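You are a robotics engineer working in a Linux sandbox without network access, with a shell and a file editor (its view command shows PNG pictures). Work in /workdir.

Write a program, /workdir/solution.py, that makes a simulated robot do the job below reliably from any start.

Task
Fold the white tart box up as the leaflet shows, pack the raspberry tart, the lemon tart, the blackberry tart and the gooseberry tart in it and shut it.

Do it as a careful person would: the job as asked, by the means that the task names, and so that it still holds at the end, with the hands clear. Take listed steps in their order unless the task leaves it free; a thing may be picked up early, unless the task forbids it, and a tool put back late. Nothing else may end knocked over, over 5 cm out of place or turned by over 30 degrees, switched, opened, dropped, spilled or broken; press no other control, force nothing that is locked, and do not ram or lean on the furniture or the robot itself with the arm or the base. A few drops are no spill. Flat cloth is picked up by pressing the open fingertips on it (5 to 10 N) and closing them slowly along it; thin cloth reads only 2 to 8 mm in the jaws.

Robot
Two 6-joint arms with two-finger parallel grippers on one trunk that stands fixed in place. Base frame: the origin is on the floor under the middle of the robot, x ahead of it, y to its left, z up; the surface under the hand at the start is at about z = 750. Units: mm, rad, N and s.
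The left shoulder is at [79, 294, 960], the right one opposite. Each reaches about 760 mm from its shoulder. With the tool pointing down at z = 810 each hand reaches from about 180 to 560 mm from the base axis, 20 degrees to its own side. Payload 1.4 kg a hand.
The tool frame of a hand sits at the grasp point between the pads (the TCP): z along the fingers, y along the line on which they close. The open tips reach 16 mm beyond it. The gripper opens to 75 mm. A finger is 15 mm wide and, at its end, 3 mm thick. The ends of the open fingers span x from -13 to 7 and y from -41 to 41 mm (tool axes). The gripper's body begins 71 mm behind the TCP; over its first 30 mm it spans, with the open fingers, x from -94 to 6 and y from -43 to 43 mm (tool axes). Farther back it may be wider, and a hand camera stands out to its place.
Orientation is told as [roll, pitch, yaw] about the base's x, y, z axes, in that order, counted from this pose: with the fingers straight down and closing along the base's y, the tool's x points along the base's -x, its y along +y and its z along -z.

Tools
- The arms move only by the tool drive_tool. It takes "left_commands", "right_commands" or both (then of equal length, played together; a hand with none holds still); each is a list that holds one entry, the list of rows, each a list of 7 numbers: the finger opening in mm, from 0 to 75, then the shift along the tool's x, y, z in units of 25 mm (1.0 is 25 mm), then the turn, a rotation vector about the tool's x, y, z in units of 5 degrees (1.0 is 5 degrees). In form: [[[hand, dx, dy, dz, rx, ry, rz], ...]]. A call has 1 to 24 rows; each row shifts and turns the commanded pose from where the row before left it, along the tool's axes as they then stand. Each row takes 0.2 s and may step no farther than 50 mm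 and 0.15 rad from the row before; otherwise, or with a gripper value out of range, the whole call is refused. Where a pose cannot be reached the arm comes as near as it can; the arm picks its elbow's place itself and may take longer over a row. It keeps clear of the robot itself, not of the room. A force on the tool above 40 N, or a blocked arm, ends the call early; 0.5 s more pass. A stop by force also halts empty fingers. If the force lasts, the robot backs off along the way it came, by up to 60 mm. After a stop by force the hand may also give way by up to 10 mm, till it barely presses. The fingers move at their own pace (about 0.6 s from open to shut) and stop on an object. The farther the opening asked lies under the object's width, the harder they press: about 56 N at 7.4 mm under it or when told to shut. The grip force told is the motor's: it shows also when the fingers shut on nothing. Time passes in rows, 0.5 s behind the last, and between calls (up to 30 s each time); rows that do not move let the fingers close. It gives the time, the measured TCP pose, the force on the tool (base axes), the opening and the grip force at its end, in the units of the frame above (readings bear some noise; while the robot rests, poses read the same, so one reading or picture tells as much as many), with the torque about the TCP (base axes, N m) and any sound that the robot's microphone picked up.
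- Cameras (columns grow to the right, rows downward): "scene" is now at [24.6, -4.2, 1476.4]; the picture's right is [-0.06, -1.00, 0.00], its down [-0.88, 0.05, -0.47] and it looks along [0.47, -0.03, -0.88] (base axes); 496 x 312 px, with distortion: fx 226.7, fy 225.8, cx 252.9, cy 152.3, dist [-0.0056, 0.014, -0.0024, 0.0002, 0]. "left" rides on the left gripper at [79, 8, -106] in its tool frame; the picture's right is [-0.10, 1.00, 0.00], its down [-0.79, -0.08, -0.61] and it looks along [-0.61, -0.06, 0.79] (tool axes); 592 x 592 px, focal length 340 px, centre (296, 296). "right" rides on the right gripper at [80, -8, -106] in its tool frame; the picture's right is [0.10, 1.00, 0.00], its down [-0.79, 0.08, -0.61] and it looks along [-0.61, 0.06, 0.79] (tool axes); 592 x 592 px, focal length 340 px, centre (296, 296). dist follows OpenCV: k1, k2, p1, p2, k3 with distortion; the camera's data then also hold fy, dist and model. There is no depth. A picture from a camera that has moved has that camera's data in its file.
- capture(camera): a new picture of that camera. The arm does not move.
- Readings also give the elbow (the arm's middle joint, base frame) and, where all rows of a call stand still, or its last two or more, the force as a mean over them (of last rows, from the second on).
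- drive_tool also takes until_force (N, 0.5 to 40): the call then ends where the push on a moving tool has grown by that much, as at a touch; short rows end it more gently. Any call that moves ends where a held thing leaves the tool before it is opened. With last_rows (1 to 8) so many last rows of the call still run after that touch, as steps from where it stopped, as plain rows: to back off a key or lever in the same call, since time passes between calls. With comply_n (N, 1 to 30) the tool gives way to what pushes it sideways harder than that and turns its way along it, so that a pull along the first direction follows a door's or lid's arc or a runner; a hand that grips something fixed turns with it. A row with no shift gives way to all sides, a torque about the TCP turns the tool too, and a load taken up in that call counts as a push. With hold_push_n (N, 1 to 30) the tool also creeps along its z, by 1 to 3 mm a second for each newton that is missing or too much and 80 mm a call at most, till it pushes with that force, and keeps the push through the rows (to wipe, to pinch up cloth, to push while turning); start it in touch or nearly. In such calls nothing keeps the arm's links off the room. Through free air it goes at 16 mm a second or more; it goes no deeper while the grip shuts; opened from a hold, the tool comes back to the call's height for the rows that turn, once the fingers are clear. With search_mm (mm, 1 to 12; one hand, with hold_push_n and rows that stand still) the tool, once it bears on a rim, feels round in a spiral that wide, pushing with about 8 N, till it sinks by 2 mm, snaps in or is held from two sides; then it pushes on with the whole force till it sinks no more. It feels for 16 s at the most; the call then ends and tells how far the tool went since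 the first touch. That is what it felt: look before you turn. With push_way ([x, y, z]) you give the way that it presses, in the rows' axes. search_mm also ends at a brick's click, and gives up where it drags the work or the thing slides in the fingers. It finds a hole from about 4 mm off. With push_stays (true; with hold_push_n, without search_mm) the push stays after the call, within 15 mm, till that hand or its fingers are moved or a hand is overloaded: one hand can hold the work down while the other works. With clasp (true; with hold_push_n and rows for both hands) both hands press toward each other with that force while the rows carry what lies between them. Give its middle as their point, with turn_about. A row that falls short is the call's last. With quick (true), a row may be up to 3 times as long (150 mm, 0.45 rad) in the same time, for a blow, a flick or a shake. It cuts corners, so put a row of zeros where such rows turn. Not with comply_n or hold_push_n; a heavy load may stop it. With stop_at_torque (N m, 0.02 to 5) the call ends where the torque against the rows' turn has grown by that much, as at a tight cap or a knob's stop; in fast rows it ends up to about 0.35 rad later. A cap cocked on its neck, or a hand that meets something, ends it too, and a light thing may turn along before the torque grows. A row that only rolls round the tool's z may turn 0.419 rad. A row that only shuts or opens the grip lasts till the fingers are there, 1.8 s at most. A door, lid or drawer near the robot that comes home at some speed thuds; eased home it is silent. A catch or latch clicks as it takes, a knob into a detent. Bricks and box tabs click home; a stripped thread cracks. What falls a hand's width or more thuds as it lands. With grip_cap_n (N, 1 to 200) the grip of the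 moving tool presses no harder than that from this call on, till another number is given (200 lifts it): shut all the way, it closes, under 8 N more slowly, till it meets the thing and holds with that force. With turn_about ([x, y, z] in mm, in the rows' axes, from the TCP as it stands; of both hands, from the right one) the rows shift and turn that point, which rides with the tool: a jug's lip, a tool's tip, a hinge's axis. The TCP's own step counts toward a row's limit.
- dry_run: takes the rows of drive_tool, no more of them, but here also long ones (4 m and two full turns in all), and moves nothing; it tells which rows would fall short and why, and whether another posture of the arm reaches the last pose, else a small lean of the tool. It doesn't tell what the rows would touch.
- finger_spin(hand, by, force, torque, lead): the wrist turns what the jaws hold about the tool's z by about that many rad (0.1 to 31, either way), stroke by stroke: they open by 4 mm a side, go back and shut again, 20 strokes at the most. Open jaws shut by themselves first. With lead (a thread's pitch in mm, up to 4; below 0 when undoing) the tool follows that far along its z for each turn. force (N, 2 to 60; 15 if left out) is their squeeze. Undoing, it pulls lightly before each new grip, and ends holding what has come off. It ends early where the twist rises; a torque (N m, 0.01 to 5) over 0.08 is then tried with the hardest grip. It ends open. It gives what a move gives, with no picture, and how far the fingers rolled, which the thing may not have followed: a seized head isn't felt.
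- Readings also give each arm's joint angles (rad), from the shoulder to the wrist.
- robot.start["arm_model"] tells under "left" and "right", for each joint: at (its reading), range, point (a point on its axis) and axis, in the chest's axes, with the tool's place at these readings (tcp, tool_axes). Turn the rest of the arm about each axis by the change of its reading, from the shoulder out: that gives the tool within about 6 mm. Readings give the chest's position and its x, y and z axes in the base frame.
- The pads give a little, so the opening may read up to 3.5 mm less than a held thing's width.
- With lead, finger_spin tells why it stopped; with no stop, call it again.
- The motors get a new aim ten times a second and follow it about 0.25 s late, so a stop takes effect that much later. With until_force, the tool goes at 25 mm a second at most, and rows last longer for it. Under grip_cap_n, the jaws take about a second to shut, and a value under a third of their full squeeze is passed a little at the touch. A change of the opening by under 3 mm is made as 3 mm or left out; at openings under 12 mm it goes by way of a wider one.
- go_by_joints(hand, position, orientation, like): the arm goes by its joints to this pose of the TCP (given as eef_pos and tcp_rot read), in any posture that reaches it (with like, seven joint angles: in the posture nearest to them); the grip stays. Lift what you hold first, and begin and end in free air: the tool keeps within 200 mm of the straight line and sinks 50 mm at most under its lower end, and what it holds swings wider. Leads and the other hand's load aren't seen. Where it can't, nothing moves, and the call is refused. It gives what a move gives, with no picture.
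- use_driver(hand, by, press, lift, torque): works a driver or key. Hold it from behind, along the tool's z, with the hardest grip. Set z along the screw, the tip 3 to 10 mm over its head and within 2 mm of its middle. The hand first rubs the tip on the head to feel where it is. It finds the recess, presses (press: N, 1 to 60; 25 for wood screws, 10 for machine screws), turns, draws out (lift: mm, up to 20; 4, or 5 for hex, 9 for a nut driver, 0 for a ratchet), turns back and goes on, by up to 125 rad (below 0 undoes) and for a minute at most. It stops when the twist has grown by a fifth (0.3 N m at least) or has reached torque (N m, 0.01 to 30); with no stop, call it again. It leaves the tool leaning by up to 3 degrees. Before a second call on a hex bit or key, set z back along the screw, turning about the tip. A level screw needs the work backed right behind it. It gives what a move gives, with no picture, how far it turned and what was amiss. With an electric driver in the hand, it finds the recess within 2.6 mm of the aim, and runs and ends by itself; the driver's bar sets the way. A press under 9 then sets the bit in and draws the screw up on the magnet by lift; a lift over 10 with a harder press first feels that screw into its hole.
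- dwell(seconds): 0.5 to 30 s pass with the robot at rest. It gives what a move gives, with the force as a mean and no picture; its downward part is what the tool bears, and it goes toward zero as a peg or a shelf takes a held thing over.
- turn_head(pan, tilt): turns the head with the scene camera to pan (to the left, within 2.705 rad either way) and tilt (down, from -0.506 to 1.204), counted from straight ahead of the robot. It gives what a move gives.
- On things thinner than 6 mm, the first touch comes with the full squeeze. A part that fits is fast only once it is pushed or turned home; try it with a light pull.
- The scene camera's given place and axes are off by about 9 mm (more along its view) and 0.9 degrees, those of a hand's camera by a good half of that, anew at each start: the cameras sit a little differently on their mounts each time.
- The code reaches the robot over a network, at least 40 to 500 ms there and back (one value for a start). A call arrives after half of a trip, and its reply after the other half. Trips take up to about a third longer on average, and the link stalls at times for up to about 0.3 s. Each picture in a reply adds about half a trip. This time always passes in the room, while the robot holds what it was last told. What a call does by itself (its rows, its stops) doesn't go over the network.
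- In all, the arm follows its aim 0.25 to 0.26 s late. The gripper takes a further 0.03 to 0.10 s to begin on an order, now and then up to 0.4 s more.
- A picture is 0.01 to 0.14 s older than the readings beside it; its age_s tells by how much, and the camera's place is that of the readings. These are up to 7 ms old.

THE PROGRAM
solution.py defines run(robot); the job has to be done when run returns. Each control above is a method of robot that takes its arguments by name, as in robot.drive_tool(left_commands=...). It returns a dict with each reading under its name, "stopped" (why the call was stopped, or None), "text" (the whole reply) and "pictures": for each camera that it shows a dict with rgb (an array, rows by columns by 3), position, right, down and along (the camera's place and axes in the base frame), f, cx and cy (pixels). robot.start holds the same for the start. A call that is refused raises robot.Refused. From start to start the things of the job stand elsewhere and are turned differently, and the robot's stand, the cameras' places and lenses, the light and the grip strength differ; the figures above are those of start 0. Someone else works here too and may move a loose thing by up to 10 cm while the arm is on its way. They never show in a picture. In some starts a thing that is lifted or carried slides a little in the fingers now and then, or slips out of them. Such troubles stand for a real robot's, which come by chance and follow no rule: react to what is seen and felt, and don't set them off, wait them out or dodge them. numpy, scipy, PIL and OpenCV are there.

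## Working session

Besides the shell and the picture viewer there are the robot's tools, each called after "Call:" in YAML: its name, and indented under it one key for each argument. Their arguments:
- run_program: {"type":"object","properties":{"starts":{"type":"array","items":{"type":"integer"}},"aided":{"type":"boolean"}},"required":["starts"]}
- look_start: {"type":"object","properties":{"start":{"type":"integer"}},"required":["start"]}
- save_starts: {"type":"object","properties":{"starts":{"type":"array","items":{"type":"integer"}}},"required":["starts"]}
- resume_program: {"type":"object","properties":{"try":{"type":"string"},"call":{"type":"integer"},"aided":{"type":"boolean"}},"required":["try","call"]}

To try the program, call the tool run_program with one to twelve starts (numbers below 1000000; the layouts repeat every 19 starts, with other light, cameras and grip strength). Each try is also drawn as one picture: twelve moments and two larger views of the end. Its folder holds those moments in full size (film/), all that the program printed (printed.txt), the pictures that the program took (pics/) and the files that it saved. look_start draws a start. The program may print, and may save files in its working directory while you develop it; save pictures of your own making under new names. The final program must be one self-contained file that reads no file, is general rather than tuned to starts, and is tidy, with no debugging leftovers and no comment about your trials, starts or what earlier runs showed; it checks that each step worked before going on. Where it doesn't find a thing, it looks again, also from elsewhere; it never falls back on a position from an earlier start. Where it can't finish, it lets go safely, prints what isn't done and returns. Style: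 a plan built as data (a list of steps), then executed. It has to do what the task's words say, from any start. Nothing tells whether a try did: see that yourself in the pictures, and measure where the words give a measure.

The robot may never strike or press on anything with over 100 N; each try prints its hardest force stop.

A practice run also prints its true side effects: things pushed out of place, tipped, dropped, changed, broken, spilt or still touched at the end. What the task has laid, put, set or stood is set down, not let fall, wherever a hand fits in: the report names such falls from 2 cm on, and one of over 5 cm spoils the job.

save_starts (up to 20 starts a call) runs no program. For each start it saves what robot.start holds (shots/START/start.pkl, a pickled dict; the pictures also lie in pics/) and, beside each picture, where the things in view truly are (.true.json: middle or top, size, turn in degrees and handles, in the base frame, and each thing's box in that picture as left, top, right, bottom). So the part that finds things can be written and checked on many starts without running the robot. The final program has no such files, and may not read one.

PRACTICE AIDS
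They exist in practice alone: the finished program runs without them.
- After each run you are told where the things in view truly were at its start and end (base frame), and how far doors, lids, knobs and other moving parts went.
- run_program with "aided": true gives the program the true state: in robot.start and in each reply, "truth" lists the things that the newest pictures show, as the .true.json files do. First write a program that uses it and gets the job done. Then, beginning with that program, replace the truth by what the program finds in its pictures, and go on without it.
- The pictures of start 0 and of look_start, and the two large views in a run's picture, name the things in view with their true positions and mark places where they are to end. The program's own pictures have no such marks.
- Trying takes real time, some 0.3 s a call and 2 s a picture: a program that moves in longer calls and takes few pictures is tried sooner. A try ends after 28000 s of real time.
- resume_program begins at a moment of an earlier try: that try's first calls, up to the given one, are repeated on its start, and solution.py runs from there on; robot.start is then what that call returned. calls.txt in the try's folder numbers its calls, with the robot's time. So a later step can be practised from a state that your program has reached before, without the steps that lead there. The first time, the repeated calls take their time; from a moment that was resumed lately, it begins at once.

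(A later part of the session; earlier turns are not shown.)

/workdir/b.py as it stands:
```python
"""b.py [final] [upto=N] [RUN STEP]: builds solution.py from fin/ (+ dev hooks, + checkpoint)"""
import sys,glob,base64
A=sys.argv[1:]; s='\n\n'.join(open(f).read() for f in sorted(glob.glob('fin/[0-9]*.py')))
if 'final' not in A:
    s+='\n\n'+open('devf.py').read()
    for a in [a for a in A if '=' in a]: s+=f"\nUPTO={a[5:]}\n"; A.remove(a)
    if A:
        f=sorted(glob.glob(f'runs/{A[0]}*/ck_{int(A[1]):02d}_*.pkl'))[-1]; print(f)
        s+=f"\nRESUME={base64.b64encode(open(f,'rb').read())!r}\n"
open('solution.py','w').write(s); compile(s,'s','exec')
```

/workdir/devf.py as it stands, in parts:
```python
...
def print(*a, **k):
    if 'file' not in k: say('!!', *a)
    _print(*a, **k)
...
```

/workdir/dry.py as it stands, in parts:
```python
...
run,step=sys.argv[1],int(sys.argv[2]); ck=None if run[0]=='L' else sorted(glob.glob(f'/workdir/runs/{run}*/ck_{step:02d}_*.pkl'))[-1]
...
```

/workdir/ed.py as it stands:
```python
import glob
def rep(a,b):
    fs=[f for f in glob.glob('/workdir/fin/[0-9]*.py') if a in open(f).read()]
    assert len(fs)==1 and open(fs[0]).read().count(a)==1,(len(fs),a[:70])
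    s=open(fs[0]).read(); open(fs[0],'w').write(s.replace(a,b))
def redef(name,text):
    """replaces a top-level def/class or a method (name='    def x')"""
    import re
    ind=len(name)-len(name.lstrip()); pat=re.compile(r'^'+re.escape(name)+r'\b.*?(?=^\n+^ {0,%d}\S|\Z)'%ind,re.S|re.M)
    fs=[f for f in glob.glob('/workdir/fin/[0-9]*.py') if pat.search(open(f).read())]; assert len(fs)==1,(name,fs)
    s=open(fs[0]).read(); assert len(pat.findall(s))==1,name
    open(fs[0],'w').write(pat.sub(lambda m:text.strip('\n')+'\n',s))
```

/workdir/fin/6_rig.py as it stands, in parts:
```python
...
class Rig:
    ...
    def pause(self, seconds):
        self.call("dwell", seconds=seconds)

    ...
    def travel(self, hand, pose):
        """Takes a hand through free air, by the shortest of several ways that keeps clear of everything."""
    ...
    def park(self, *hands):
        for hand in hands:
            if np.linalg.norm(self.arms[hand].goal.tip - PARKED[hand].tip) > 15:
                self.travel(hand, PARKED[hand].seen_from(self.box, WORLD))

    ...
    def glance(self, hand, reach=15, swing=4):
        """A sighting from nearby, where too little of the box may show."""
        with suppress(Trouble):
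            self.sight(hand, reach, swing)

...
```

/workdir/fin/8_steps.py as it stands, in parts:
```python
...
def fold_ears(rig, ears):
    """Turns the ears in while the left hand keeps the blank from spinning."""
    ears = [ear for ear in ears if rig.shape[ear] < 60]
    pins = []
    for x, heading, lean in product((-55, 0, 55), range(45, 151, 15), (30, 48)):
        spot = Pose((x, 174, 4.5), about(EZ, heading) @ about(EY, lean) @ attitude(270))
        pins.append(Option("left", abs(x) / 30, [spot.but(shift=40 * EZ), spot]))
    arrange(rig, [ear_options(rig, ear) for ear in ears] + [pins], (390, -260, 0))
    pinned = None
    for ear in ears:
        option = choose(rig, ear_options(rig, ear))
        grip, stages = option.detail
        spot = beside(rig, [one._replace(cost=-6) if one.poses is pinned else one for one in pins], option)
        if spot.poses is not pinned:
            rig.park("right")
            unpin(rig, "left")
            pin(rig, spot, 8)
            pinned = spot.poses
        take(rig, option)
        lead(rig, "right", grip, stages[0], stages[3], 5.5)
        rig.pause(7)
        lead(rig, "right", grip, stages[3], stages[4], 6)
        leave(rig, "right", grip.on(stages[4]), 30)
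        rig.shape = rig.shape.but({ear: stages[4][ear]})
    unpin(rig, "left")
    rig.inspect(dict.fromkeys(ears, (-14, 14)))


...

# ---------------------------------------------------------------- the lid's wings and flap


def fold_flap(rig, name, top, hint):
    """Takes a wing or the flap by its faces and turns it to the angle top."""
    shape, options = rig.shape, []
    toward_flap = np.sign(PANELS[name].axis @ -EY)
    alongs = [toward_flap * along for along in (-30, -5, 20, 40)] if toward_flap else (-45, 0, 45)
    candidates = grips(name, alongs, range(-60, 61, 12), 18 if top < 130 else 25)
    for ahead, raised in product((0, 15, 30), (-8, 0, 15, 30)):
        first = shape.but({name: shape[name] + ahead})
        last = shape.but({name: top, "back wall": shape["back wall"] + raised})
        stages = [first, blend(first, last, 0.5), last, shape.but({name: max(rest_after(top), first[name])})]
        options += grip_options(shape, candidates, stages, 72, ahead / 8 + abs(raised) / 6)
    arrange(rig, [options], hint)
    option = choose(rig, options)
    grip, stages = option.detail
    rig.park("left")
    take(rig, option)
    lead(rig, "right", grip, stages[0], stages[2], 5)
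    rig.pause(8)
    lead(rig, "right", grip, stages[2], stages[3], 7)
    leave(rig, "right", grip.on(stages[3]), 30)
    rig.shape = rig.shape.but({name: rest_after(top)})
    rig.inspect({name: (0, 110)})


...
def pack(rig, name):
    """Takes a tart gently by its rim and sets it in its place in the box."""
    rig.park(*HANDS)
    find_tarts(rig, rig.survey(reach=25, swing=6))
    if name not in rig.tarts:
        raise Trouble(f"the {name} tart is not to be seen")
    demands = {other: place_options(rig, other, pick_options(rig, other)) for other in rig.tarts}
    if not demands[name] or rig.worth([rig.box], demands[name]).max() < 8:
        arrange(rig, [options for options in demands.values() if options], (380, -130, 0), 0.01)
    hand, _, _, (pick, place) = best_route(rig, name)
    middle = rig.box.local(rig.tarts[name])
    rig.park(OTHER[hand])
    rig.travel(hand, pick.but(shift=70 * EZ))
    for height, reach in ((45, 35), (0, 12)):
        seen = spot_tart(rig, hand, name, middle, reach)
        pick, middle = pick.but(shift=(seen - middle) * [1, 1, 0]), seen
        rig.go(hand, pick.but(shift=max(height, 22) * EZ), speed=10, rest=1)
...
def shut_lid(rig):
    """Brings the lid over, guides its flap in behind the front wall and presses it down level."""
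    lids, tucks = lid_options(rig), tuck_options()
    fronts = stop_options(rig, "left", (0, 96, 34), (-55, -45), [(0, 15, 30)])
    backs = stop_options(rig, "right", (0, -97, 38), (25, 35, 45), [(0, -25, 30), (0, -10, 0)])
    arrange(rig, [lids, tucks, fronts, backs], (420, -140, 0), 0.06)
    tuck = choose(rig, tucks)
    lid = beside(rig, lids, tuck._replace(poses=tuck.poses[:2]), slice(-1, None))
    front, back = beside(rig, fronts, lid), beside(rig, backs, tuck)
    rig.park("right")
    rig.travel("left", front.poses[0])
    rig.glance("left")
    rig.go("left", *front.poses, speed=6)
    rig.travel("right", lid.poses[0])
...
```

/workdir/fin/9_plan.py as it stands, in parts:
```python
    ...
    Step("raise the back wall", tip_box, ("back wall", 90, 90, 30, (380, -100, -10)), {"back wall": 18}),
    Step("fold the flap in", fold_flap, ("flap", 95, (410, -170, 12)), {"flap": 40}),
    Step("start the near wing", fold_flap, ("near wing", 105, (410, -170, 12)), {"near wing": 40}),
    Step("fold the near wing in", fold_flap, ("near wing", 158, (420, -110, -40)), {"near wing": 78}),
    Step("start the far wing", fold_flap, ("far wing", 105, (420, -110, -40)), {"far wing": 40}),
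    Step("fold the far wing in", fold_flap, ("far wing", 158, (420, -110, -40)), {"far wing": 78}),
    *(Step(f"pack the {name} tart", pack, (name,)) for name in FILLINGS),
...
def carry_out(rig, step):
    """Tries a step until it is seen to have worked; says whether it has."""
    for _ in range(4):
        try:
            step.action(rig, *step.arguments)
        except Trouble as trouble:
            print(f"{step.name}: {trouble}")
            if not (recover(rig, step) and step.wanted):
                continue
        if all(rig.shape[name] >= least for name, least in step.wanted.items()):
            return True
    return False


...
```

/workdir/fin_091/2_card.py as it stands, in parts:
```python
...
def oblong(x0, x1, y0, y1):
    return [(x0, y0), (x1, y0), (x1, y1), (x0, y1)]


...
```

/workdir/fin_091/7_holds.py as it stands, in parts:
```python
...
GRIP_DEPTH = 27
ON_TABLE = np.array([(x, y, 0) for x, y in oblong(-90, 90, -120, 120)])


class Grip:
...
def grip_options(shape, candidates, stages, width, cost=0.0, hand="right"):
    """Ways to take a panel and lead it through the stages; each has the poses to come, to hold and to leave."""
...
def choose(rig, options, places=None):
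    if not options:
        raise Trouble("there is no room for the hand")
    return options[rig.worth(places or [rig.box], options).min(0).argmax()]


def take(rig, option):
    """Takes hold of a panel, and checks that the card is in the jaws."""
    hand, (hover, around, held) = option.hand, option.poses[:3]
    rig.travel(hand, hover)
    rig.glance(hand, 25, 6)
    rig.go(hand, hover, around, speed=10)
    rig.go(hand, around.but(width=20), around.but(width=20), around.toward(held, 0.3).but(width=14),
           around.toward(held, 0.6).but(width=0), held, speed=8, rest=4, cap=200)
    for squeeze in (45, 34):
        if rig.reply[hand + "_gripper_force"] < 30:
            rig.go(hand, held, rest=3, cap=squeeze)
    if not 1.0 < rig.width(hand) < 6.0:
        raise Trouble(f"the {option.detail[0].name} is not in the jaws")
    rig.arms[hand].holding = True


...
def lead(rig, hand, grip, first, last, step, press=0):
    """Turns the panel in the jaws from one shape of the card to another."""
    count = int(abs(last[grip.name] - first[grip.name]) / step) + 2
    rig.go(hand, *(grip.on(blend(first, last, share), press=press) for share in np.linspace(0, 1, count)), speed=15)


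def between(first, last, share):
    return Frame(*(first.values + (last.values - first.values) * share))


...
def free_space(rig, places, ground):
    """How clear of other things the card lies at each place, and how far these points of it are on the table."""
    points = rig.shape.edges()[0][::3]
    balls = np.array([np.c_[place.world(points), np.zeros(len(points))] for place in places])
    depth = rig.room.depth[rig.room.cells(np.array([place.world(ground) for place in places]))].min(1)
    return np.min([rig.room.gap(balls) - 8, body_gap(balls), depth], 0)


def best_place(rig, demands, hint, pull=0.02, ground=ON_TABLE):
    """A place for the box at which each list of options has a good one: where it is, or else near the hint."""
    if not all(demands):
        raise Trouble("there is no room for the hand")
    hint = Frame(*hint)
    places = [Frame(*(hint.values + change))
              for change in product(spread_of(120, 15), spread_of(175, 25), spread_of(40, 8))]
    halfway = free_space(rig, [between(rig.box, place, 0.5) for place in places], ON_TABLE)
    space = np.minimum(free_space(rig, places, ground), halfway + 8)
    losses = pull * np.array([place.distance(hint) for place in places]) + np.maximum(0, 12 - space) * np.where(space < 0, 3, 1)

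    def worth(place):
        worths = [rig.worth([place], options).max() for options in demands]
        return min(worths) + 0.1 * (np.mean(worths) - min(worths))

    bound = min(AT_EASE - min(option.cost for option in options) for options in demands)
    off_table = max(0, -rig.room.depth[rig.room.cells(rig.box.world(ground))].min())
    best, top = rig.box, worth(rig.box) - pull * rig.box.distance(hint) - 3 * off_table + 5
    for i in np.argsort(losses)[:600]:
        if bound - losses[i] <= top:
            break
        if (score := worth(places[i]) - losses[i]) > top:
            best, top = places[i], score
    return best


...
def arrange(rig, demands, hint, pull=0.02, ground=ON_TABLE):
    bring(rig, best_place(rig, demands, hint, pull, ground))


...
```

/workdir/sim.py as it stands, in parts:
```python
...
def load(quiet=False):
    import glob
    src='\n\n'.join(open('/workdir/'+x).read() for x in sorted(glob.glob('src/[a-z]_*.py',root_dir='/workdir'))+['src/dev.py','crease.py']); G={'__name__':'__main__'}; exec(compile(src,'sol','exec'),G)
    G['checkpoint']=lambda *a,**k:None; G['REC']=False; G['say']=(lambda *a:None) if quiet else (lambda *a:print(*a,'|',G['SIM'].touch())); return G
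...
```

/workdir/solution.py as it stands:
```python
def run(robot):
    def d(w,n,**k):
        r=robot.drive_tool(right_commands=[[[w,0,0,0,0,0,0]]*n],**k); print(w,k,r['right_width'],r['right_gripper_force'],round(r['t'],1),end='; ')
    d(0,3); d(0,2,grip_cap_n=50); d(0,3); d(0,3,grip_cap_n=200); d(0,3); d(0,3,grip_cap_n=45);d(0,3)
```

View /workdir/v/a.png

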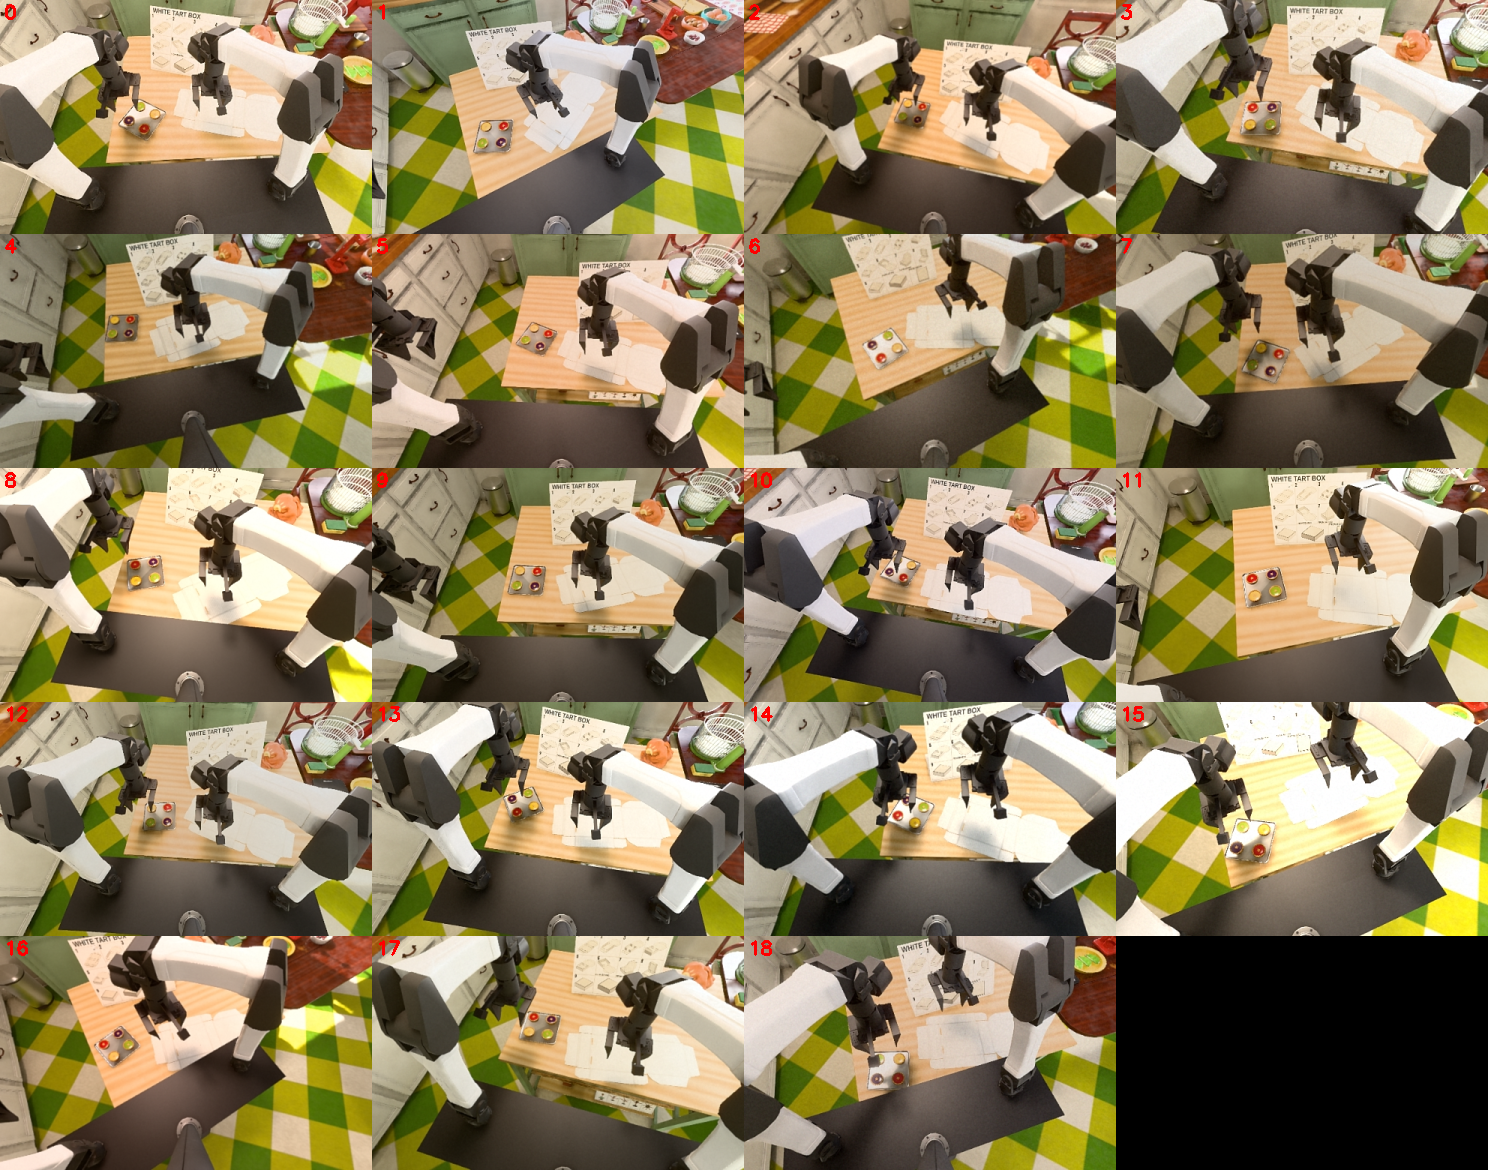

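```bash
cd /workdir; cp -r fin fin_094; python3 - <<'E'
from ed import *
rep('''ON_TABLE = np.array([(x, y, 0) for x, y in oblong(-90, 90, -120, 120)])
''','''ON_TABLE = np.array([(x, y, 0) for x, y in oblong(-90, 90, -120, 120)])
BASE = np.array([(x, y, 0) for x, y in oblong(-75, 75, -90, 70)])
''')
rep("halfway = free_space(rig, [between(rig.box, place, 0.5) for place in places], ON_TABLE)","halfway = free_space(rig, [between(rig.box, place, 0.5) for place in places], ground)")
rep("np.argsort(losses)[:600]","np.argsort(losses)[:1500]")
rep("    arrange(rig, [options], hint)\n    option = choose(rig, options)\n    grip, stages","    arrange(rig, [options], hint, 0.015, BASE)\n    option = choose(rig, options)\n    grip, stages")
rep('("near wing", 158, (420, -110, -40))','("near wing", 156, (440, -200, -58))')
rep('("far wing", 105, (420, -110, -40))','("far wing", 105, (410, -150, -70))')
rep('("far wing", 158, (420, -110, -40))','("far wing", 156, (410, -160, -70))')
rep("(380, -130, 0), 0.01)","(380, -130, 0), 0.01, BASE)")
rep("(420, -140, 0), 0.06)","(420, -140, 0), 0.06, BASE)")
E
(python3 dry.py 093 10 | grep -v '^==' | cut -c1-140 | head -50)
```

```text
* best_place [429,-165,24]->[440,-250,-66] hint(440, -200, -58) worth[18] space59 6s
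* choose right comfort63 cost0 near side al0 lean0 f-1
* choose right comfort20 cost2 near wing al5 lean-24 f-1
* best_place [440,-250,-66]->[440,-250,-66] hint(410, -150, -70) worth[15] space59 3s
* choose right comfort23 cost5 far wing al-30 lean60 f1
! travel gap right 8
* best_place [440,-250,-66]->[380,-210,-94] hint(410, -160, -70) worth[-2] space21
* choose right comfort59 cost0 near side al0 lean0 f-1
* choose right comfort0 cost2 far wing al-30 lean0 f1
! tight right arms603 joints-0.4 body81 things200 at[122,-137,129]
! tight right arms530 joints-1.0 body113 things171 at[78,-130,138]
* best_route right comfort-2 cost9 z[-41,23,-88] x[76,-44,-47] at[33,-37,11]
* best_route right comfort1 cost2 z[0,0,-100] x[-71,-71,0] at[-37,-40,12]
* best_route right comfort-2 cost9 z[42,42,-81] x[-57,-57,-59] at[37,34,12]
* best_route right comfort-2 cost3 z[-15,-9,-98] x[85,49,-17] at[-34,33,11]
* best_place [380,-210,-94]->[420,-140,-24] hint(420, -140, 0) worth[19,17,19,20] space64
* choose right comfort60 cost0 near side al0 lean0 f-1
* choose left comfort32 cost3 z[26,-41,-88] x[-97,-11,-23] at[0,60,115]
* beside right comfort10 cost1 z[0,59,-81] x[-71,57,42] at[0,16,109] gap34
* beside left comfort21 cost1 z[0,-71,-71] x[0,71,-71] at[0,96,34] gap75
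* beside right comfort95 cost0 z[0,42,-91] x[0,-91,-42] at[0,-97,38] gap82
! travel gap right 3
!! The box is folded, packed and shut.
 cpu 20
```

```bash
cd /workdir; grep -E "^==|dwell|choose|best_place" runs/091*/log.txt | sed -E 's/ (FBe|FFe|NBe|NFe|FS|NS|IW|WT|FW)-?[0-9]+//g' | tail -22 | cut -c1-130; ./N 093 319 339
```

```text
* choose right comfort37 cost0 far side al0 lean0 f1 
* choose right comfort20 cost2 near wing al-20 lean0 f1 
 #319 dwell B[413,-162,25]z763 BW13 FL52 LID14 NW101
== 10 fold the near wing in #324 t861 B[396,-162,28] BW13 FL52 LID5 NW59
* best_place [399,-164,28]->[465,-110,-56] hint(420, -110, -40) worth[15] space23 
* choose right comfort60 cost0 near side al0 lean0 f-1 
* choose right comfort35 cost5 near wing al30 lean-12 f-1 
 #340 dwell B[460,-107,-55]z760 BW13 FL54 LID9 NW157
== 11 start the far wing #345 t917 B[460,-107,-56] BW13 FL53 LID6 NW93
* best_place [461,-111,-56]->[461,-111,-56] hint(420, -110, -40) worth[10] space19 3s
* choose right comfort26 cost10 far wing al-5 lean48 f1 
 #351 dwell B[461,-96,-55]z763 BW13 FL57 FWg100 LID8 NW93
== 12 fold the far wing in #356 t954 B[467,-107,-57] BW13 FL53 FWg58 LID5 NW93
* best_place [467,-111,-57]->[467,-111,-57] hint(420, -110, -40) worth[10] space23 
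* choose right comfort24 cost10 far wing al-30 lean0 f1 
* best_place [468,-114,-57]->[468,-114,-57] hint(420, -110, -40) worth[10] space24 
* choose right comfort25 cost10 far wing al-30 lean0 f1 
* best_place [444,-87,-53]->[444,-87,-53] hint(420, -110, -40) worth[9] space-8 
* choose right comfort30 cost11 far wing al-30 lean0 f1 
* best_place [425,-48,-44]->[425,-48,-44] hint(420, -110, -40) worth[11] space-8 
* choose right comfort22 cost9 far wing al-30 lean0 f1 
== end #397 t1054 B[379,29,-29]z770 BW12 FL53 FWg83 LID5 NW93
= #319 hand r45 share0.95 len1072 moved[13,1,0] err[1,-1,0] cam[0,0,0] WT=80/91 IW=99/88 FL=57/55
== 9 start the near wing #319 t845 B[386,-106,-11] BW33 FBe87 FFe90 FL55 FS90 FW89 IW88 NBe88 NFe90 NS92 WT91
* best_place [387,-107,-11]->[425,-170,20] hint(410, -170, 12) worth[19] space43
* choose right comfort72 cost0 near side al0 lean0 f-1
#320 r g[-86,0,83] e[-1,0,4] w56 G0 F[-2,-4,0]
= #321 hand r25 share1.00 len304 moved[5,2,-1] err[7,1,-1] cam[0,0,3] WT=81/91 IW=99/88
#322 r g[-86,0,28] e[0,1,2] w56 G0 F[0,0,2]
#323 r g[-86,0,28] e[0,5,1] w2 G53 F[2,4,5] B[390,-107,-12]z754 NS91
#324 r g[-28,-103,28] e[-3,2,0] w2 G53 F[-2,-1,0] B[422,-173,20]
#325 r g[-87,0,28] e[-1,4,0] w2 G53 F[3,1,0]
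#326 r g[-88,0,83] e[3,5,0] w39 G0 F[1,0,-3]
= #327 hand r40 share0.99 len344 moved[0,-1,0] err[3,2,0] cam[0,0,2] WT=81/91 IW=99/88
* choose right comfort20 cost1 near wing al5 lean-24 f1
#329 r g[-150,-231,90] e[1,2,2] w71 G0 F[0,1,2] LID-2
= #330 hand r25 share1.00 len424 moved[4,12,3] err[7,14,3] cam[0,0,1] WT=81/91 IW=99/88
#331 r g[-99,-212,79] e[-1,2,0] w71 G0 F[0,-1,-2]
#332 r g[-99,-212,79] e[1,-1,0] w2 G53 F[0,-3,0] B[419,-172,21] BW34
#333 r g[-77,-203,93] e[10,0,1] w2 G54 F[-4,3,1] B[473,-152,14]z797 BW32 LID17 NW88
#334 dwell B[468,-153,14]z795 LID16 NW89
#335 r g[-91,-204,92] e[-4,3,-2] w2 G53 F[3,-3,1] B[422,-157,20]z779 BW31 LID8 NW53
#336 r g[-91,-204,92] e[0,2,0] w2 G54 F[4,-3,1] B[425,-157,21]z778 NW52
#337 r g[-116,-200,140] e[1,-1,0] w30 G0 F[0,0,-3] B[424,-163,24] BW33 LID9 NW51
#338 r g[-92,-106,206] e[0,2,1] w74 G0 F[-3,1,-2]
= #339 hand r45 share0.98 len1416 moved[0,-6,1] err[5,-2,0] cam[0,0,3] WT=81/91 IW=99/88 LID=3/9 NW=52/51
== 10 fold the near wing in #339 t901
* best_place [429,-165,24]->[405,-135,-48] hint(420, -110, -40) worth[12] space41
* choose right comfort63 cost0 near side al0 lean0 f-1
```

```bash
cd /workdir; python3 - <<'E'
import pickle,glob
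for run,ns in (('093',(314,332,333,334,336)),('091',(319,340,351))):
  f=open(glob.glob(f'runs/{run}*/rec.pkl')[0],'rb')
  while True:
    try: o=pickle.load(f)
    except EOFError: break
    if o['n'] in ns and 'r' in o:
        b=[t for t in o['r'].get('truth',[]) if t['name']=='white tart box']
        print(run,o['n'],{k:v for k,v in b[0].items() if k in('centre','size','yaw','tilt','foot_top_z')} if b else None)
E
./N 093 307 318 | cut -c1-120; ls runs/093*/film
```

```text
093 314 {'centre': [387.0, -105.0, 752.0], 'size': [173.0, 183.0, 3.0], 'yaw': 168.0, 'tilt': 0, 'foot_top_z': [750.0, 754.0]}
093 332 {'centre': [419.0, -172.0, 753.0], 'size': [173.0, 183.0, 3.0], 'yaw': -159.0, 'tilt': 1, 'foot_top_z': [750.0, 756.0]}
093 333 {'centre': [473.0, -152.0, 797.0], 'size': [173.0, 183.0, 3.0], 'yaw': -166.0, 'tilt': 22, 'foot_top_z': [750.0, 843.0]}
093 334 {'centre': [468.0, -153.0, 795.0], 'size': [173.0, 183.0, 3.0], 'yaw': -166.0, 'tilt': 21, 'foot_top_z': [750.0, 841.0]}
093 336 {'centre': [425.0, -157.0, 778.0], 'size': [173.0, 183.0, 3.0], 'yaw': -159.0, 'tilt': 12, 'foot_top_z': [750.0, 806.0]}
091 319 {'centre': [413.0, -162.0, 763.0], 'size': [173.0, 183.0, 3.0], 'yaw': -155.0, 'tilt': 7, 'foot_top_z': [750.0, 776.0]}
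091 340 {'centre': [460.0, -107.0, 760.0], 'size': [173.0, 183.0, 3.0], 'yaw': 125.0, 'tilt': 6, 'foot_top_z': [750.0, 771.0]}
091 351 {'centre': [461.0, -96.0, 763.0], 'size': [173.0, 183.0, 3.0], 'yaw': 125.0, 'tilt': 5, 'foot_top_z': [750.0, 776.0]}
= #307 hand r45 share0.90 len904 moved[3,-1,0] err[6,-6,0] cam[0,0,-2] WT=81/91 IW=99/88 BW=35/35
== 8 fold the flap in #307 t808 B[377,-95,-10] BW35 FBe87 FFe90 FS90 FW89 IW88 NBe88 NFe90 NS92 WT91
* best_place [383,-101,-10]->[383,-101,-10] hint(410, -170, 12) worth[19] space43
* choose right comfort20 cost1 flap al0 lean24 f1
! travel gap right -4
#309 r g[-22,-333,164] e[-1,1,-1] w71 G0 F[-2,3,2] B[376,-96,-10] BW32 LID-2
= #310 hand r25 share0.99 len1176 moved[-9,-7,-1] err[-2,-12,-1] cam[0,0,-3] WT=80/91 IW=99/88
#311 r g[0,-291,136] e[-3,4,0] w71 G0 F[1,-3,-1]
#312 r g[0,-291,136] e[0,2,-1] w2 G53 F[-1,3,2] B[377,-96,-10] BW33
#313 r g[0,-265,140] e[0,7,-3] w1 G53 F[-2,-3,-1] B[384,-100,-11]z754 BW32 FL96
#314 dwell B[387,-105,-12]
#315 r g[0,-277,144] e[2,-2,1] w1 G52 F[-3,1,-2] B[389,-109,-12] BW33 FL56
#316 r g[0,-277,144] e[2,0,1] w1 G53 F[1,1,0] B[386,-106,-11] FL55
#317 r g[-22,-279,194] e[3,2,1] w30 G0 F[0,0,-3]
#318 r g[-85,-188,197] e[2,1,0] w74 G0 F[-4,-1,-2]
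00_401s.png
01_453s.png
02_514s.png
03_542s.png
04_602s.png
05_644s.png
06_717s.png
07_800s.png
08_892s.png
09_937s.png
10_980s.png
11_1014s.png
```

```bash
cd /workdir; sed -n 1,323p fin/3_vision*
```

```text
# ---------------------------------------------------------------- seeing


def project(points, pose, focal, centre):
    local = (points - pose[0]) @ pose[1]
    return local[..., :2] / np.maximum(local[..., 2:], 1e-3) * focal + centre


class View:
    """A picture without distortion, its camera's pose and how unsure that is (rad, mm)."""

    def __init__(self, picture):
        self.focal = float(picture["f"])
        self.centre = np.array([picture["cx"], picture["cy"]], float)
        self.rgb = np.ascontiguousarray(picture["rgb"])
        if "dist" in picture:
            lens = np.array([[self.focal, 0, self.centre[0]], [0, picture["fy"], self.centre[1]], [0, 0, 1]])
            plain = np.array([[self.focal, 0, self.centre[0]], [0, self.focal, self.centre[1]], [0, 0, 1]])
            self.rgb = cv2.undistort(self.rgb, lens, np.array(picture["dist"], float), None, plain)
        axes = np.array([picture["right"], picture["down"], picture["along"]]).T
        self.pose, self.spread = (np.array(picture["position"], float), orthonormal(axes)), np.repeat([0.02, 5.0], 3)
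        self.size = np.array(self.rgb.shape[1::-1])
        light = np.log(cv2.GaussianBlur(self.rgb.astype(np.float32), (0, 0), 0.7) + 10)
        # Green and blue against red: these tell the card from the wood also in shadows.
        self.tint = light[..., 1:] - light[..., :1]
        bright = light.max(2)
        self.dark = cv2.dilate((bright < np.percentile(bright, 75) - 1.0).astype(np.uint8), np.ones((3, 3), np.uint8)) > 0
        self.hidden, self.backed = np.zeros(self.rgb.shape[:2], bool), np.ones(self.rgb.shape[:2], bool)
        self.tone, self.wood, self.white = None, np.array([-0.22, -0.6]), np.array([-0.08, -0.2])

    def project(self, points, pose=None):
        return project(points, pose or self.pose, self.focal, self.centre)

    def at(self, image, pixels):
        """An image's values at these pixels, or at the nearest ones in it."""
        columns, rows = np.moveaxis(np.clip(pixels + 0.5, 0, self.size - 1).astype(int), -1, 0)
        return image[rows, columns]

    def shows(self, points, pose=None, border=4):
        """Whether points lie in the picture and not behind the robot."""
        pixels = self.project(points, pose)
        return ((pixels > border) & (pixels < self.size - 1 - border)).all(-1) & ~self.at(self.hidden, pixels)

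    def hide(self, balls):
        """Marks what these balls cover."""
        mask, depths = self.hidden.astype(np.uint8), (balls[:, :3] - self.pose[0]) @ self.pose[1][:, 2]
        for pixel, depth, radius in zip(self.project(balls[:, :3]), depths, balls[:, 3]):
            if depth > radius + 5:
                stretch = np.hypot(1, np.linalg.norm(pixel - self.centre) / self.focal)
                if stretch < 3:
                    size = int(self.focal * radius * stretch / np.sqrt(depth ** 2 - radius ** 2)) + 1
                    cv2.circle(mask, (int(pixel[0]), int(pixel[1])), size, 1, -1)
        self.hidden = mask > 0

    def back(self, is_wood):
        """Finds the pixels with bare table behind them."""
        pixels = np.stack(np.meshgrid(*(np.arange(3.5, count, 8) for count in self.size)), -1)
        rays = np.dstack([(pixels - self.centre) / self.focal, np.ones(pixels.shape[:2])]) @ self.pose[1].T
        wood = is_wood(self.pose[0] + rays * (TABLE - self.pose[0][2]) / np.minimum(rays[..., 2:], -1e-3))
        self.backed = cv2.resize(wood.astype(np.uint8), tuple(self.size), interpolation=cv2.INTER_NEAREST) > 0

    def grade(self, is_wood, usual=None):
        """Sets the tone: 0 for wood, 1 for card. Where one of them hardly shows, the camera's usual tints serve."""
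        self.back(is_wood)
        tints = self.tint[self.backed & ~self.hidden & ~self.dark & (self.tint[..., 1] > -1.1)]
        if len(tints) > 500:
            level = np.percentile(tints[:, 1], [8, 97]).mean()
            self.wood, self.white = (np.median(tints[side * (tints[:, 1] - level) >= 0], 0) for side in (-1, 1))
        if usual is not None and (len(tints) <= 500 or np.abs([self.wood, self.white] - usual).max() > 0.12):
            self.wood, self.white = usual
        self.tone = (self.tint[..., 1] - self.wood[1]) / max(self.white[1] - self.wood[1], 0.15)

    def bright_part(self, box, shape, pose=None):
        """The pixels that are sure to look like card."""
        shaded = shape.shaded(box.local((pose or self.pose)[0]))
        return self.silhouette(box, shape, pose) & ~self.silhouette(box, shape, pose, shaded)

    def silhouette(self, box, shape, pose=None, names=PANELS):
        """The pixels that the card covers."""
        position, rotation = pose or self.pose
        mask = np.zeros(self.hidden.shape, np.uint8)
        for faces in shape.solids(names):
            corners = [corner for face in faces for corner in in_front(box.world(face), position, rotation[:, 2])]
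            if len(corners) > 2:
                pixels = np.round(self.project(np.array(corners), pose) * 4).astype(np.int32)
                cv2.fillConvexPoly(mask, cv2.convexHull(pixels), 1, shift=2)
        return mask > 0


def in_front(polygon, position, along):
    """The part of a polygon that lies before a camera."""
    depth = (polygon - position) @ along - 15
    kept = []
    for i in range(len(polygon)):
        if depth[i - 1] * depth[i] < 0:
            kept.append(polygon[i] + (polygon[i - 1] - polygon[i]) * depth[i] / (depth[i] - depth[i - 1]))
        if depth[i] >= 0:
            kept.append(polygon[i])
    return kept


class Outline:
    """Those edge samples of the card that a camera sees against the background or against a shaded face."""

    def __init__(self, view, pose, box, shape, skip=()):
        points, out, normals = shape.edges()

        def pixels_of(shift):
            return view.project(box.world(points + shift), pose)

        pixels = pixels_of(0)
        tangent = pixels_of(np.cross(out, normals)) - pixels
        length = np.linalg.norm(tangent, axis=1) + 1e-9
        across = np.c_[-tangent[:, 1], tangent[:, 0]] / length[:, None]
        across *= np.sign(((pixels_of(out) - pixels) * across).sum(1))[:, None]
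        points = points + normals * np.sign(((pixels_of(normals) - pixels) * across).sum(1))[:, None] * CARD / 2
        pixels, shaded = pixels_of(0), shape.shaded(box.local(pose[0]))
        covered, shade = view.silhouette(box, shape, pose), view.silhouette(box, shape, pose, shaded)

        def all_in(mask, *offsets):
            return np.all([view.at(mask, pixels + offset * across) for offset in offsets], 0)

        depth = (box.world(points) - pose[0]) @ pose[1][:, 2]
        seen = view.shows(box.world(points), pose, 8) & (depth > 30) & ~np.isin(OWNERS, list(skip))
        rim = np.isin(OWNERS, shaded) & all_in(covered & ~shade, 2, 4) & all_in(shade, -2)
        seen &= rim | all_in(~covered & ~view.dark, 2, 4)
        backed, doubtful = (rim | all_in(view.backed, 3))[seen], all_in(shade, -2)[seen]
        across[rim] *= -1
        self.points, self.pixels, self.across, self.owners = points[seen], pixels[seen], across[seen], OWNERS[seen]
        self.scale, self.sure = view.focal / depth[seen], backed & ~doubtful
        self.weight = np.minimum(length[seen], 1.0) * np.where(backed, 1.0, 0.3) * np.where(doubtful, 0.6, 1.0)

    def nearest_steps(self, view, reach):
        """The strongest step from card to wood within reach (pixels) of each sample, and a weight for it."""
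        offsets = np.arange(-reach - 1.5, reach + 1.51, 0.25)
        line = self.pixels[:, None] + self.across[:, None] * offsets[None, :, None]
        profile = np.maximum(map_coordinates(view.tone, [line[..., 1], line[..., 0]], order=1, mode="nearest"), -0.15)
        steps = profile[:, :-12] - profile[:, 12:]
        best, height = steps.argmax(1), steps.max(1)
        inner = profile[np.arange(len(best)), best]
        weight = np.clip(height / 0.45, 0, 1) * (height > 0.12) * (inner > 0.25) * (best > 0) * (best < steps.shape[1] - 1)
        return self.pixels + self.across * offsets[6:-6][best][:, None], weight


class Fit:
    """The card's place and folds and the camera's pose, fitted to the card's edges in a picture.

    slack tells how unsure the place is (mm, mm, degrees), loose how unsure the named creases are (degrees).
    """

    def __init__(self, view, box, shape, slack, loose=(), skip=()):
        self.view, self.pose, self.box, self.shape = view, view.pose, box, shape
        self.loose, self.skip = dict(loose), skip
        self.first = np.r_[box.values, [shape[name] for name in self.loose]]
        self.prior = np.r_[slack, list(self.loose.values()), view.spread] ** -2.0
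        self.covariance, self.share, self.length = np.diag(1 / self.prior), 0.0, 0.0

    def support(self):
        """The length of outline that is seen, less what should be seen and isn't and less for a far move."""
        moved = self.departure(0)[:3] ** 2 @ self.prior[:3]
        return self.length * (2.5 - 1.5 / max(self.share, 0.1)) - 40 * moved

    def departure(self, change):
        """How far all unknowns have come from their first guesses."""
        own = np.r_[self.box.values, np.array([self.shape[name] for name in self.loose]) + change] - self.first
        return np.r_[own, rotvec(self.pose[1] @ self.view.pose[1].T), self.pose[0] - self.view.pose[0]]

    def motions(self, outline):
        """How each loose crease moves each sample."""
        motions = np.zeros(outline.points.shape + (len(self.loose),))
        for k, name in enumerate(self.loose):
            motions[..., k] = self.shape.motion(name, outline.points, outline.owners)
        return motions

    def misses(self, outline, found, motions, change):
        """How far the samples lie from the steps found for them, and how the unknowns move them."""
        (position, rotation), across = self.pose, outline.across
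        points = self.box.world(outline.points + motions @ change)
        local = (points - position) @ rotation
        pull = np.c_[across, -(across * local[:, :2]).sum(1) / local[:, 2]] / local[:, 2:] @ rotation.T
        pull *= self.view.focal
        jac = np.c_[pull[:, :2], np.radians(np.cross(points - self.box.origin, pull)[:, 2]),
                    np.einsum("ni,nik->nk", pull @ self.box.rotation, motions),
                    np.cross(pull, points - position), -pull]
        return ((self.view.project(points, self.pose) - found) * across).sum(1), jac

    def refine(self, *reaches):
        """Draws the outline onto the edges within ever smaller reaches (mm)."""
        for reach in reaches:
            outline = Outline(self.view, self.pose, self.box, self.shape, self.skip)
            if len(outline.points) < 10:
                self.share = self.length = 0.0
                break
            pixels = max(2.5, round(reach * np.median(outline.scale)))
            found, weight = outline.nearest_steps(self.view, pixels)
            motions, change = self.motions(outline), np.zeros(len(self.loose))
            for _ in range(3):
                miss, jac = self.misses(outline, found, motions, change)
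                trust = weight * outline.weight / (4 + 4 * (miss / max(pixels / 4, 0.8, outline.scale.mean() * 0.7)) ** 2)
                self.covariance = np.linalg.inv(np.diag(self.prior) + jac.T @ (jac * trust[:, None]))
                step = -self.covariance @ (self.prior * self.departure(change) + jac.T @ (trust * miss))
                self.box, change = Frame(*(self.box.values + step[:3])), change + step[3:-6]
                self.pose = self.pose[0] + step[-3:], turn(step[-6:-3]) @ self.pose[1]
            hits = (np.abs(miss) < 1.0 + outline.scale) & (weight > 0)
            self.length, self.share = 4.0 * hits.sum(), hits.sum() / max((hits | outline.sure).sum(), 20)
            self.shape = self.shape.but({name: self.shape[name] + more for name, more in zip(self.loose, change)})
        return self

    def foresee(self):
        """How unsure the place (mm) and creases (degrees) would stay after this picture, and the outline's length."""
        outline = Outline(self.view, self.pose, self.box, self.shape)
        jac = self.misses(outline, outline.pixels, self.motions(outline), np.zeros(len(self.loose)))[1]
        weight = outline.weight * (outline.weight > 0.3)
        information = np.diag(self.prior) + jac.T @ (jac * weight[:, None]) / 16
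        return np.sqrt(np.diag(np.linalg.inv(information))[:-6]), 4 * weight.sum()

    def likely(self, shape, name, angles):
        """The three of these angles of a crease at which the card covers more card and less wood than nearby."""
        view = self.view
        votes = np.clip((view.tone - 0.45) * 5, -1, 1) * ~(view.hidden | view.dark)
        votes = np.where(view.backed, votes, np.minimum(votes, 0))
        totals = np.array([votes[view.bright_part(self.box, shape.but({name: angle}), self.pose)].sum()
                           for angle in angles])
        peaks = np.flatnonzero((totals >= np.r_[totals[1:], -np.inf]) & (totals > np.r_[-np.inf, totals[:-1]]))
        return angles[peaks[np.argsort(-totals[peaks])[:3]]]


def spread_of(reach, step):
    return np.arange(-round(reach / step), round(reach / step) + 1) * step


def align(view, box, shape, reach, swing, skip=()):
    """Fits the card in one picture when it may have slid by reach (mm) and turned by swing (degrees)."""
    slack, outline = [reach, reach, swing], Outline(view, view.pose, box, shape, skip)
    if len(outline.points) < 10:
        return Fit(view, box, shape, slack, skip=skip)
    scale = np.percentile(outline.scale, 75)
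    step = max(min(reach / 8, 14), 2 / scale)
    some = slice(None, None, len(outline.points) // 100 + 1)
    outward = np.c_[outline.across, np.zeros(len(outline.across))] @ view.pose[1].T @ box.rotation
    outward *= (0.8 * step * scale / outline.scale)[:, None]
    pairs = np.array([outline.points - outward, outline.points + outward])[:, some]
    pivot = np.average(outline.points, 0, outline.scale ** 2) * [1, 1, 0]
    smooth = cv2.GaussianBlur(np.clip(view.tone, 0.2, 0.7), (0, 0), 0.4 * step * scale)
    smooth[view.hidden] = smooth[[0, -1]] = smooth[:, [0, -1]] = np.nan
    shifts = np.array([(x, y, 0) for x, y in product(spread_of(reach, step), repeat=2)])
    places, scores = [], []
    for yaw in box.values[2] + spread_of(swing, step / 2.8):
        origins = box.world(pivot) + shifts - about(EZ, yaw) @ pivot
        inner, outer = view.at(smooth, view.project((pairs @ about(EZ, yaw).T)[:, None] + origins[:, None]))
        scores.append(np.nan_to_num(inner - outer) @ outline.weight[some])
        places.append(np.c_[origins[:, :2], np.full(len(origins), yaw)])
    places, scores = np.concatenate(places), np.concatenate(scores)
    fits = [Fit(view, box, shape, slack, skip=skip).refine(8, 5, 3, 2, 2)]
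    while len(fits) < 5 and not (len(fits) > 1 and reach < 50 and fits[-1].share > 0.85):
        best = places[scores.argmax()]
        scores[np.linalg.norm((places - best) * [1, 1, 2.8], axis=1) < 2.5 * step] = -np.inf
        fits.append(Fit(view, box, shape, slack, skip=skip))
        fits[-1].box = Frame(*best)
        fits[-1].refine(2 * step, 1.2 * step, 0.7 * step, 2, 2)
    return max(fits, key=Fit.support)


def locate(view, box, shape, reach, swing, unsure):
    """Fits the card in a picture; unsure gives the range of angles for creases that may be anywhere."""
    if 4 < shape["back wall"] < 75:
        unsure = {"back wall": (shape["back wall"] - 15, shape["back wall"] + 12)} | unsure
    loose = {name: 2.5 for name, panel in PANELS.items() if panel.parent and (shape[name] or shape[panel.parent])}
    loose |= {"lid": 5.0} if "back wall" in unsure else {}
    loose |= dict.fromkeys(unsure, 8.0)
    skip = {kin for name in unsure for kin in family(name)}
    rough = max((align(view, box, shape, reach, swing, left_out) for left_out in [(), skip][:1 + bool(skip)]),
                key=Fit.support)

    def attempt(guess, start):
        fit = Fit(view, box, guess, [reach, reach, swing], loose)
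        fit.box, fit.pose = start.box, start.pose
        return fit.refine(7, 5, 3, 2, 2)

    def merit(fit):
        return fit.support() - 3 * sum(min(abs(fit.shape[name] - shape[name]), 30) for name in unsure)

    best = attempt(shape, rough)
    for name, (low, high) in unsure.items():
        angles = rough.likely(best.shape, name, np.arange(low, high + 1, 4.0))
        guesses = [best.shape.but({name: angle}) for angle in angles if abs(angle - best.shape[name]) > 3]
        best = max([best] + [attempt(guess, rough) for guess in guesses], key=merit)
        if best.share < 0.85 and len(family(name)) > 1:
            guesses = [best.shape.but({name: angle}) for angle in np.arange(low, high + 1, 6.0)]
            best = max([best] + [attempt(guess, align(view, box, guess, reach, swing)) for guess in guesses], key=merit)
    if best.share < 0.7 or best.length < 160:
        raise Trouble("the box is not where it should be")
    return best


def ambiguity(view, box, shape, unsure):
    """How easily the creases' angles may be taken for quite other ones in this view."""
    own, total = view.silhouette(box, shape), 0.0
    pixel = (np.linalg.norm(box.origin - view.pose[0]) / view.focal) ** 2
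    for name, (low, high) in unsure.items():
        others = [view.silhouette(box, shape.but({name: angle})) for angle in np.arange(low, high + 1, 12)
                  if abs(angle - shape[name]) > 15]
        areas = [((other != own) & view.backed & ~view.hidden).sum() * pixel for other in others]
        total += 1500 / (min(areas, default=np.inf) + 200)
    return total


def find_finger_tips(pictures):
    """The pixels of the two open finger tips, from pictures with changing backgrounds."""
    value = np.median([cv2.GaussianBlur(rgb.max(2).astype(np.float32), (0, 0), 0.6) for rgb in pictures], 0)
    tips = []
    for left in (140, 330):
        window = cv2.resize(value[210:330, left:left + 120], None, fx=4, fy=4, interpolation=cv2.INTER_LINEAR)
        level = (np.percentile(window, 4) + np.percentile(window, 70)) / 2
        _, labels = cv2.connectedComponents((window < level).astype(np.uint8))
        lowest = labels[-1][labels[-1] > 0]
        if not len(lowest):
            return None
        rows, columns = np.nonzero(labels == np.bincount(lowest).argmax())
        if rows.min() < 8:
            return None
        tips.append([left + (columns[rows <= rows.min() + 10].mean() - 1.5) / 4, 210 + (rows.min() - 2) / 4])
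    return np.array(tips)
```

```bash
cd /workdir; python3 - <<'E'
from ed import *
rep('''    hand, (hover, around, held) = option.hand, option.poses[:3]
    rig.travel(hand, hover)
    rig.glance(hand, 25, 6)
''','''    hand, grip, (hover, around, held), planned = option.hand, option.detail[0], option.poses[:3], rig.shape
    rig.travel(hand, hover)
    rig.glance(hand, 25, 6)
    seen = planned.but({name: rig.shape[name] for name in ("back wall", "lid")})
    rig.arms[hand].offset = rig.arms[hand].offset - rig.box.rotation @ (grip.on(seen).tip - grip.on(planned).tip)
''')
rep('f"the {option.detail[0].name} is not in the jaws"','f"the {grip.name} is not in the jaws"')
rep('''        options += grip_options(shape, candidates, stages, 72, ahead / 8 + abs(raised) / 6)
''','''        beyond = last.but({name: top + PLAY})
        options += [option._replace(poses=option.poses + [option.detail[0].on(beyond)], detail=(*option.detail, beyond))
                    for option in grip_options(shape, candidates, stages, 72, ahead / 8 + abs(raised) / 6)]
''')
rep('''    grip, stages = option.detail
    rig.park("left")
    take(rig, option)
    lead(rig, "right", grip, stages[0], stages[2], 5)
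    rig.pause(8)
    lead(rig, "right", grip, stages[2], stages[3], 7)
''','''    grip, stages, beyond = option.detail
    rig.park("left")
    take(rig, option)
    lead(rig, "right", grip, stages[0], beyond, 5)
    rig.pause(8)
    lead(rig, "right", grip, beyond, stages[3], 7)
''')
rep('''# ---------------------------------------------------------------- the lid's wings and flap

''','''# ---------------------------------------------------------------- the lid's wings and flap

# How many degrees a panel lags behind the jaws.
PLAY = 4

''')
rep('("flap", 95,','("flap", 92,')
rep('("near wing", 156, (440, -200, -58)), {"near wing": 78}','("near wing", 152, (440, -200, -58)), {"near wing": 84}')
rep('("far wing", 156, (410, -160, -70)), {"far wing": 78}','("far wing", 152, (410, -160, -70)), {"far wing": 84}')
rep("    for _ in range(4):\n        try:\n            step.action","    for attempt in range(4):\n        try:\n            step.action")
rep("rig.shape[name] >= least for name","rig.shape[name] >= least - 2 * attempt for name")
E
(python3 dry.py 093 10 13| grep -v '^==' | cut -c1-140 | head -50) & for s in 17 18 6; do Q=1 python3 dry.py L$s 0 | sed "s/^/$s: /"; done; wait
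```

```text
* best_place [429,-165,24]->[455,-200,-58] hint(440, -200, -58) worth[18] space58 3s
* choose right comfort63 cost0 near side al0 lean0 f-1
* choose right comfort32 cost2 near wing al5 lean-36 f-1
* best_place [455,-200,-58]->[455,-200,-58] hint(410, -150, -70) worth[15] space58
* choose right comfort21 cost5 far wing al-30 lean60 f1
! travel gap right 7
* best_place [455,-200,-58]->[410,-160,-86] hint(410, -160, -70) worth[19] space44
* choose right comfort53 cost0 near side al0 lean0 f-1
* choose right comfort22 cost1 far wing al-5 lean24 f1
!! The box is folded, packed and shut.
 cpu 12
17: 6 ! tight right arms469 joints-0.6 body359 things200 at[91,0,83]
17: 9 * best_place [440,-125,-10]->[425,-170,20] worth[19] space-10
17: 10 * best_place [425,-170,20]->[455,-225,-66] worth[19] space5
17: 11 * best_place [455,-225,-66]->[455,-225,-66] worth[17] space5
17: 11 ! travel gap right 7
17: 12 * best_place [455,-225,-66]->[455,-225,-66] worth[17] space5
17: 13 * best_place [455,-225,-66]->[395,20,0] worth[20,20,18,20] space-5
17: 13 * best_route left comfort-2 cost2 at[32,-40,12]
17: 14 * best_route left comfort-2 cost0 at[-37,-40,12]
17: 15 * best_route left comfort-2 cost1 at[36,35,12]
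17: 16 * best_route left comfort-2 cost0 at[-37,34,12]
17: 17 ! travel gap right 0
17: 17 !! The box is folded, packed and shut.
17:  cpu 29
18: 4 * beside left comfort-5 cost2 at[-55,174,4] gap46
18: 4 ! tight left arms218 joints-0.7 body64 things73 at[-55,174,44]
18: 4 ! tight left arms223 joints-0.7 body43 things50 at[-55,174,20]
18: 4 ! tight left arms227 joints-0.7 body31 things35 at[-55,174,4]
18: 4 ! tight right arms135 joints10.5 body251 things3 at[100,122,87]
18: 4 ! tight right arms119 joints10.5 body241 things3 at[100,122,32]
18: 4 ! tight left arms217 joints-0.7 body67 things77 at[-55,174,50]
18: 10 * choose right comfort-6 cost0 far side al0 lean0 f1
18: 10 ! tight right arms500 joints29.0 body194 things4 at[-15,41,28]
18: 10 ! tight right arms499 joints29.3 body193 things3 at[-87,20,28]
18: 10 ! tight right arms493 joints17.6 body212 things-12 at[-87,39,80]
18: 10 ! travel gap right 3
18: 11 * best_place [410,-375,-90]->[410,-150,-86] worth[15] space2 8s
18: 12 * best_place [410,-150,-86]->[410,-150,-86] worth[14] space2
18: 13 * best_route left comfort-2 cost10 at[36,-36,11]
18: 14 * best_route right comfort-2 cost0 at[-38,-40,12]
18: 15 * best_route left comfort-2 cost10 at[37,34,12]
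18: 16 * best_route right comfort-2 cost8 at[-37,33,11]
18: 17 ! travel gap right -1
18: 17 !! The box is folded, packed and shut.
18:  cpu 39
6: 0 !! CRASH Traceback (most recent call last):
6: 0 File "/tmp/dry14078/s.py", line 2222, in run
6: 0 try: _run(robot)
6: 0 ~~~~^^^^^^^
6: 0 File "/tmp/dry14078/s.py", line 2107, in run
6: 0 if not carry_out(rig, step):
6: 0 ~~~~~~~~~^^^^^^^^^^^
6: 0 File "/tmp/dry14078/s.py", line 2207, in carry_out
6: 0 return _carry_out(rig, step)
6: 0 File "/tmp/dry14078/s.py", line 2094, in carry_out
6: 0 step.action(rig, *step.arguments)
6: 0 ~~~~~~~~~~~^^^^^^^^^^^^^^^^^^^^^^
6: 0 File "/workdir/dry.py", line 43, in setup
6: 0 v=rig.view('scene'); room=rig.room=G['Room'](v,rig.box,rig.shape); sh=T['small baking sheet']; rig.sheet=np.ar
6: 0 ~^^^^^^^^^^^^^^^^^^^^^^
6:  cpu 0
```

```bash
cd /workdir; python3 b.py
```

```text
(no output)
```

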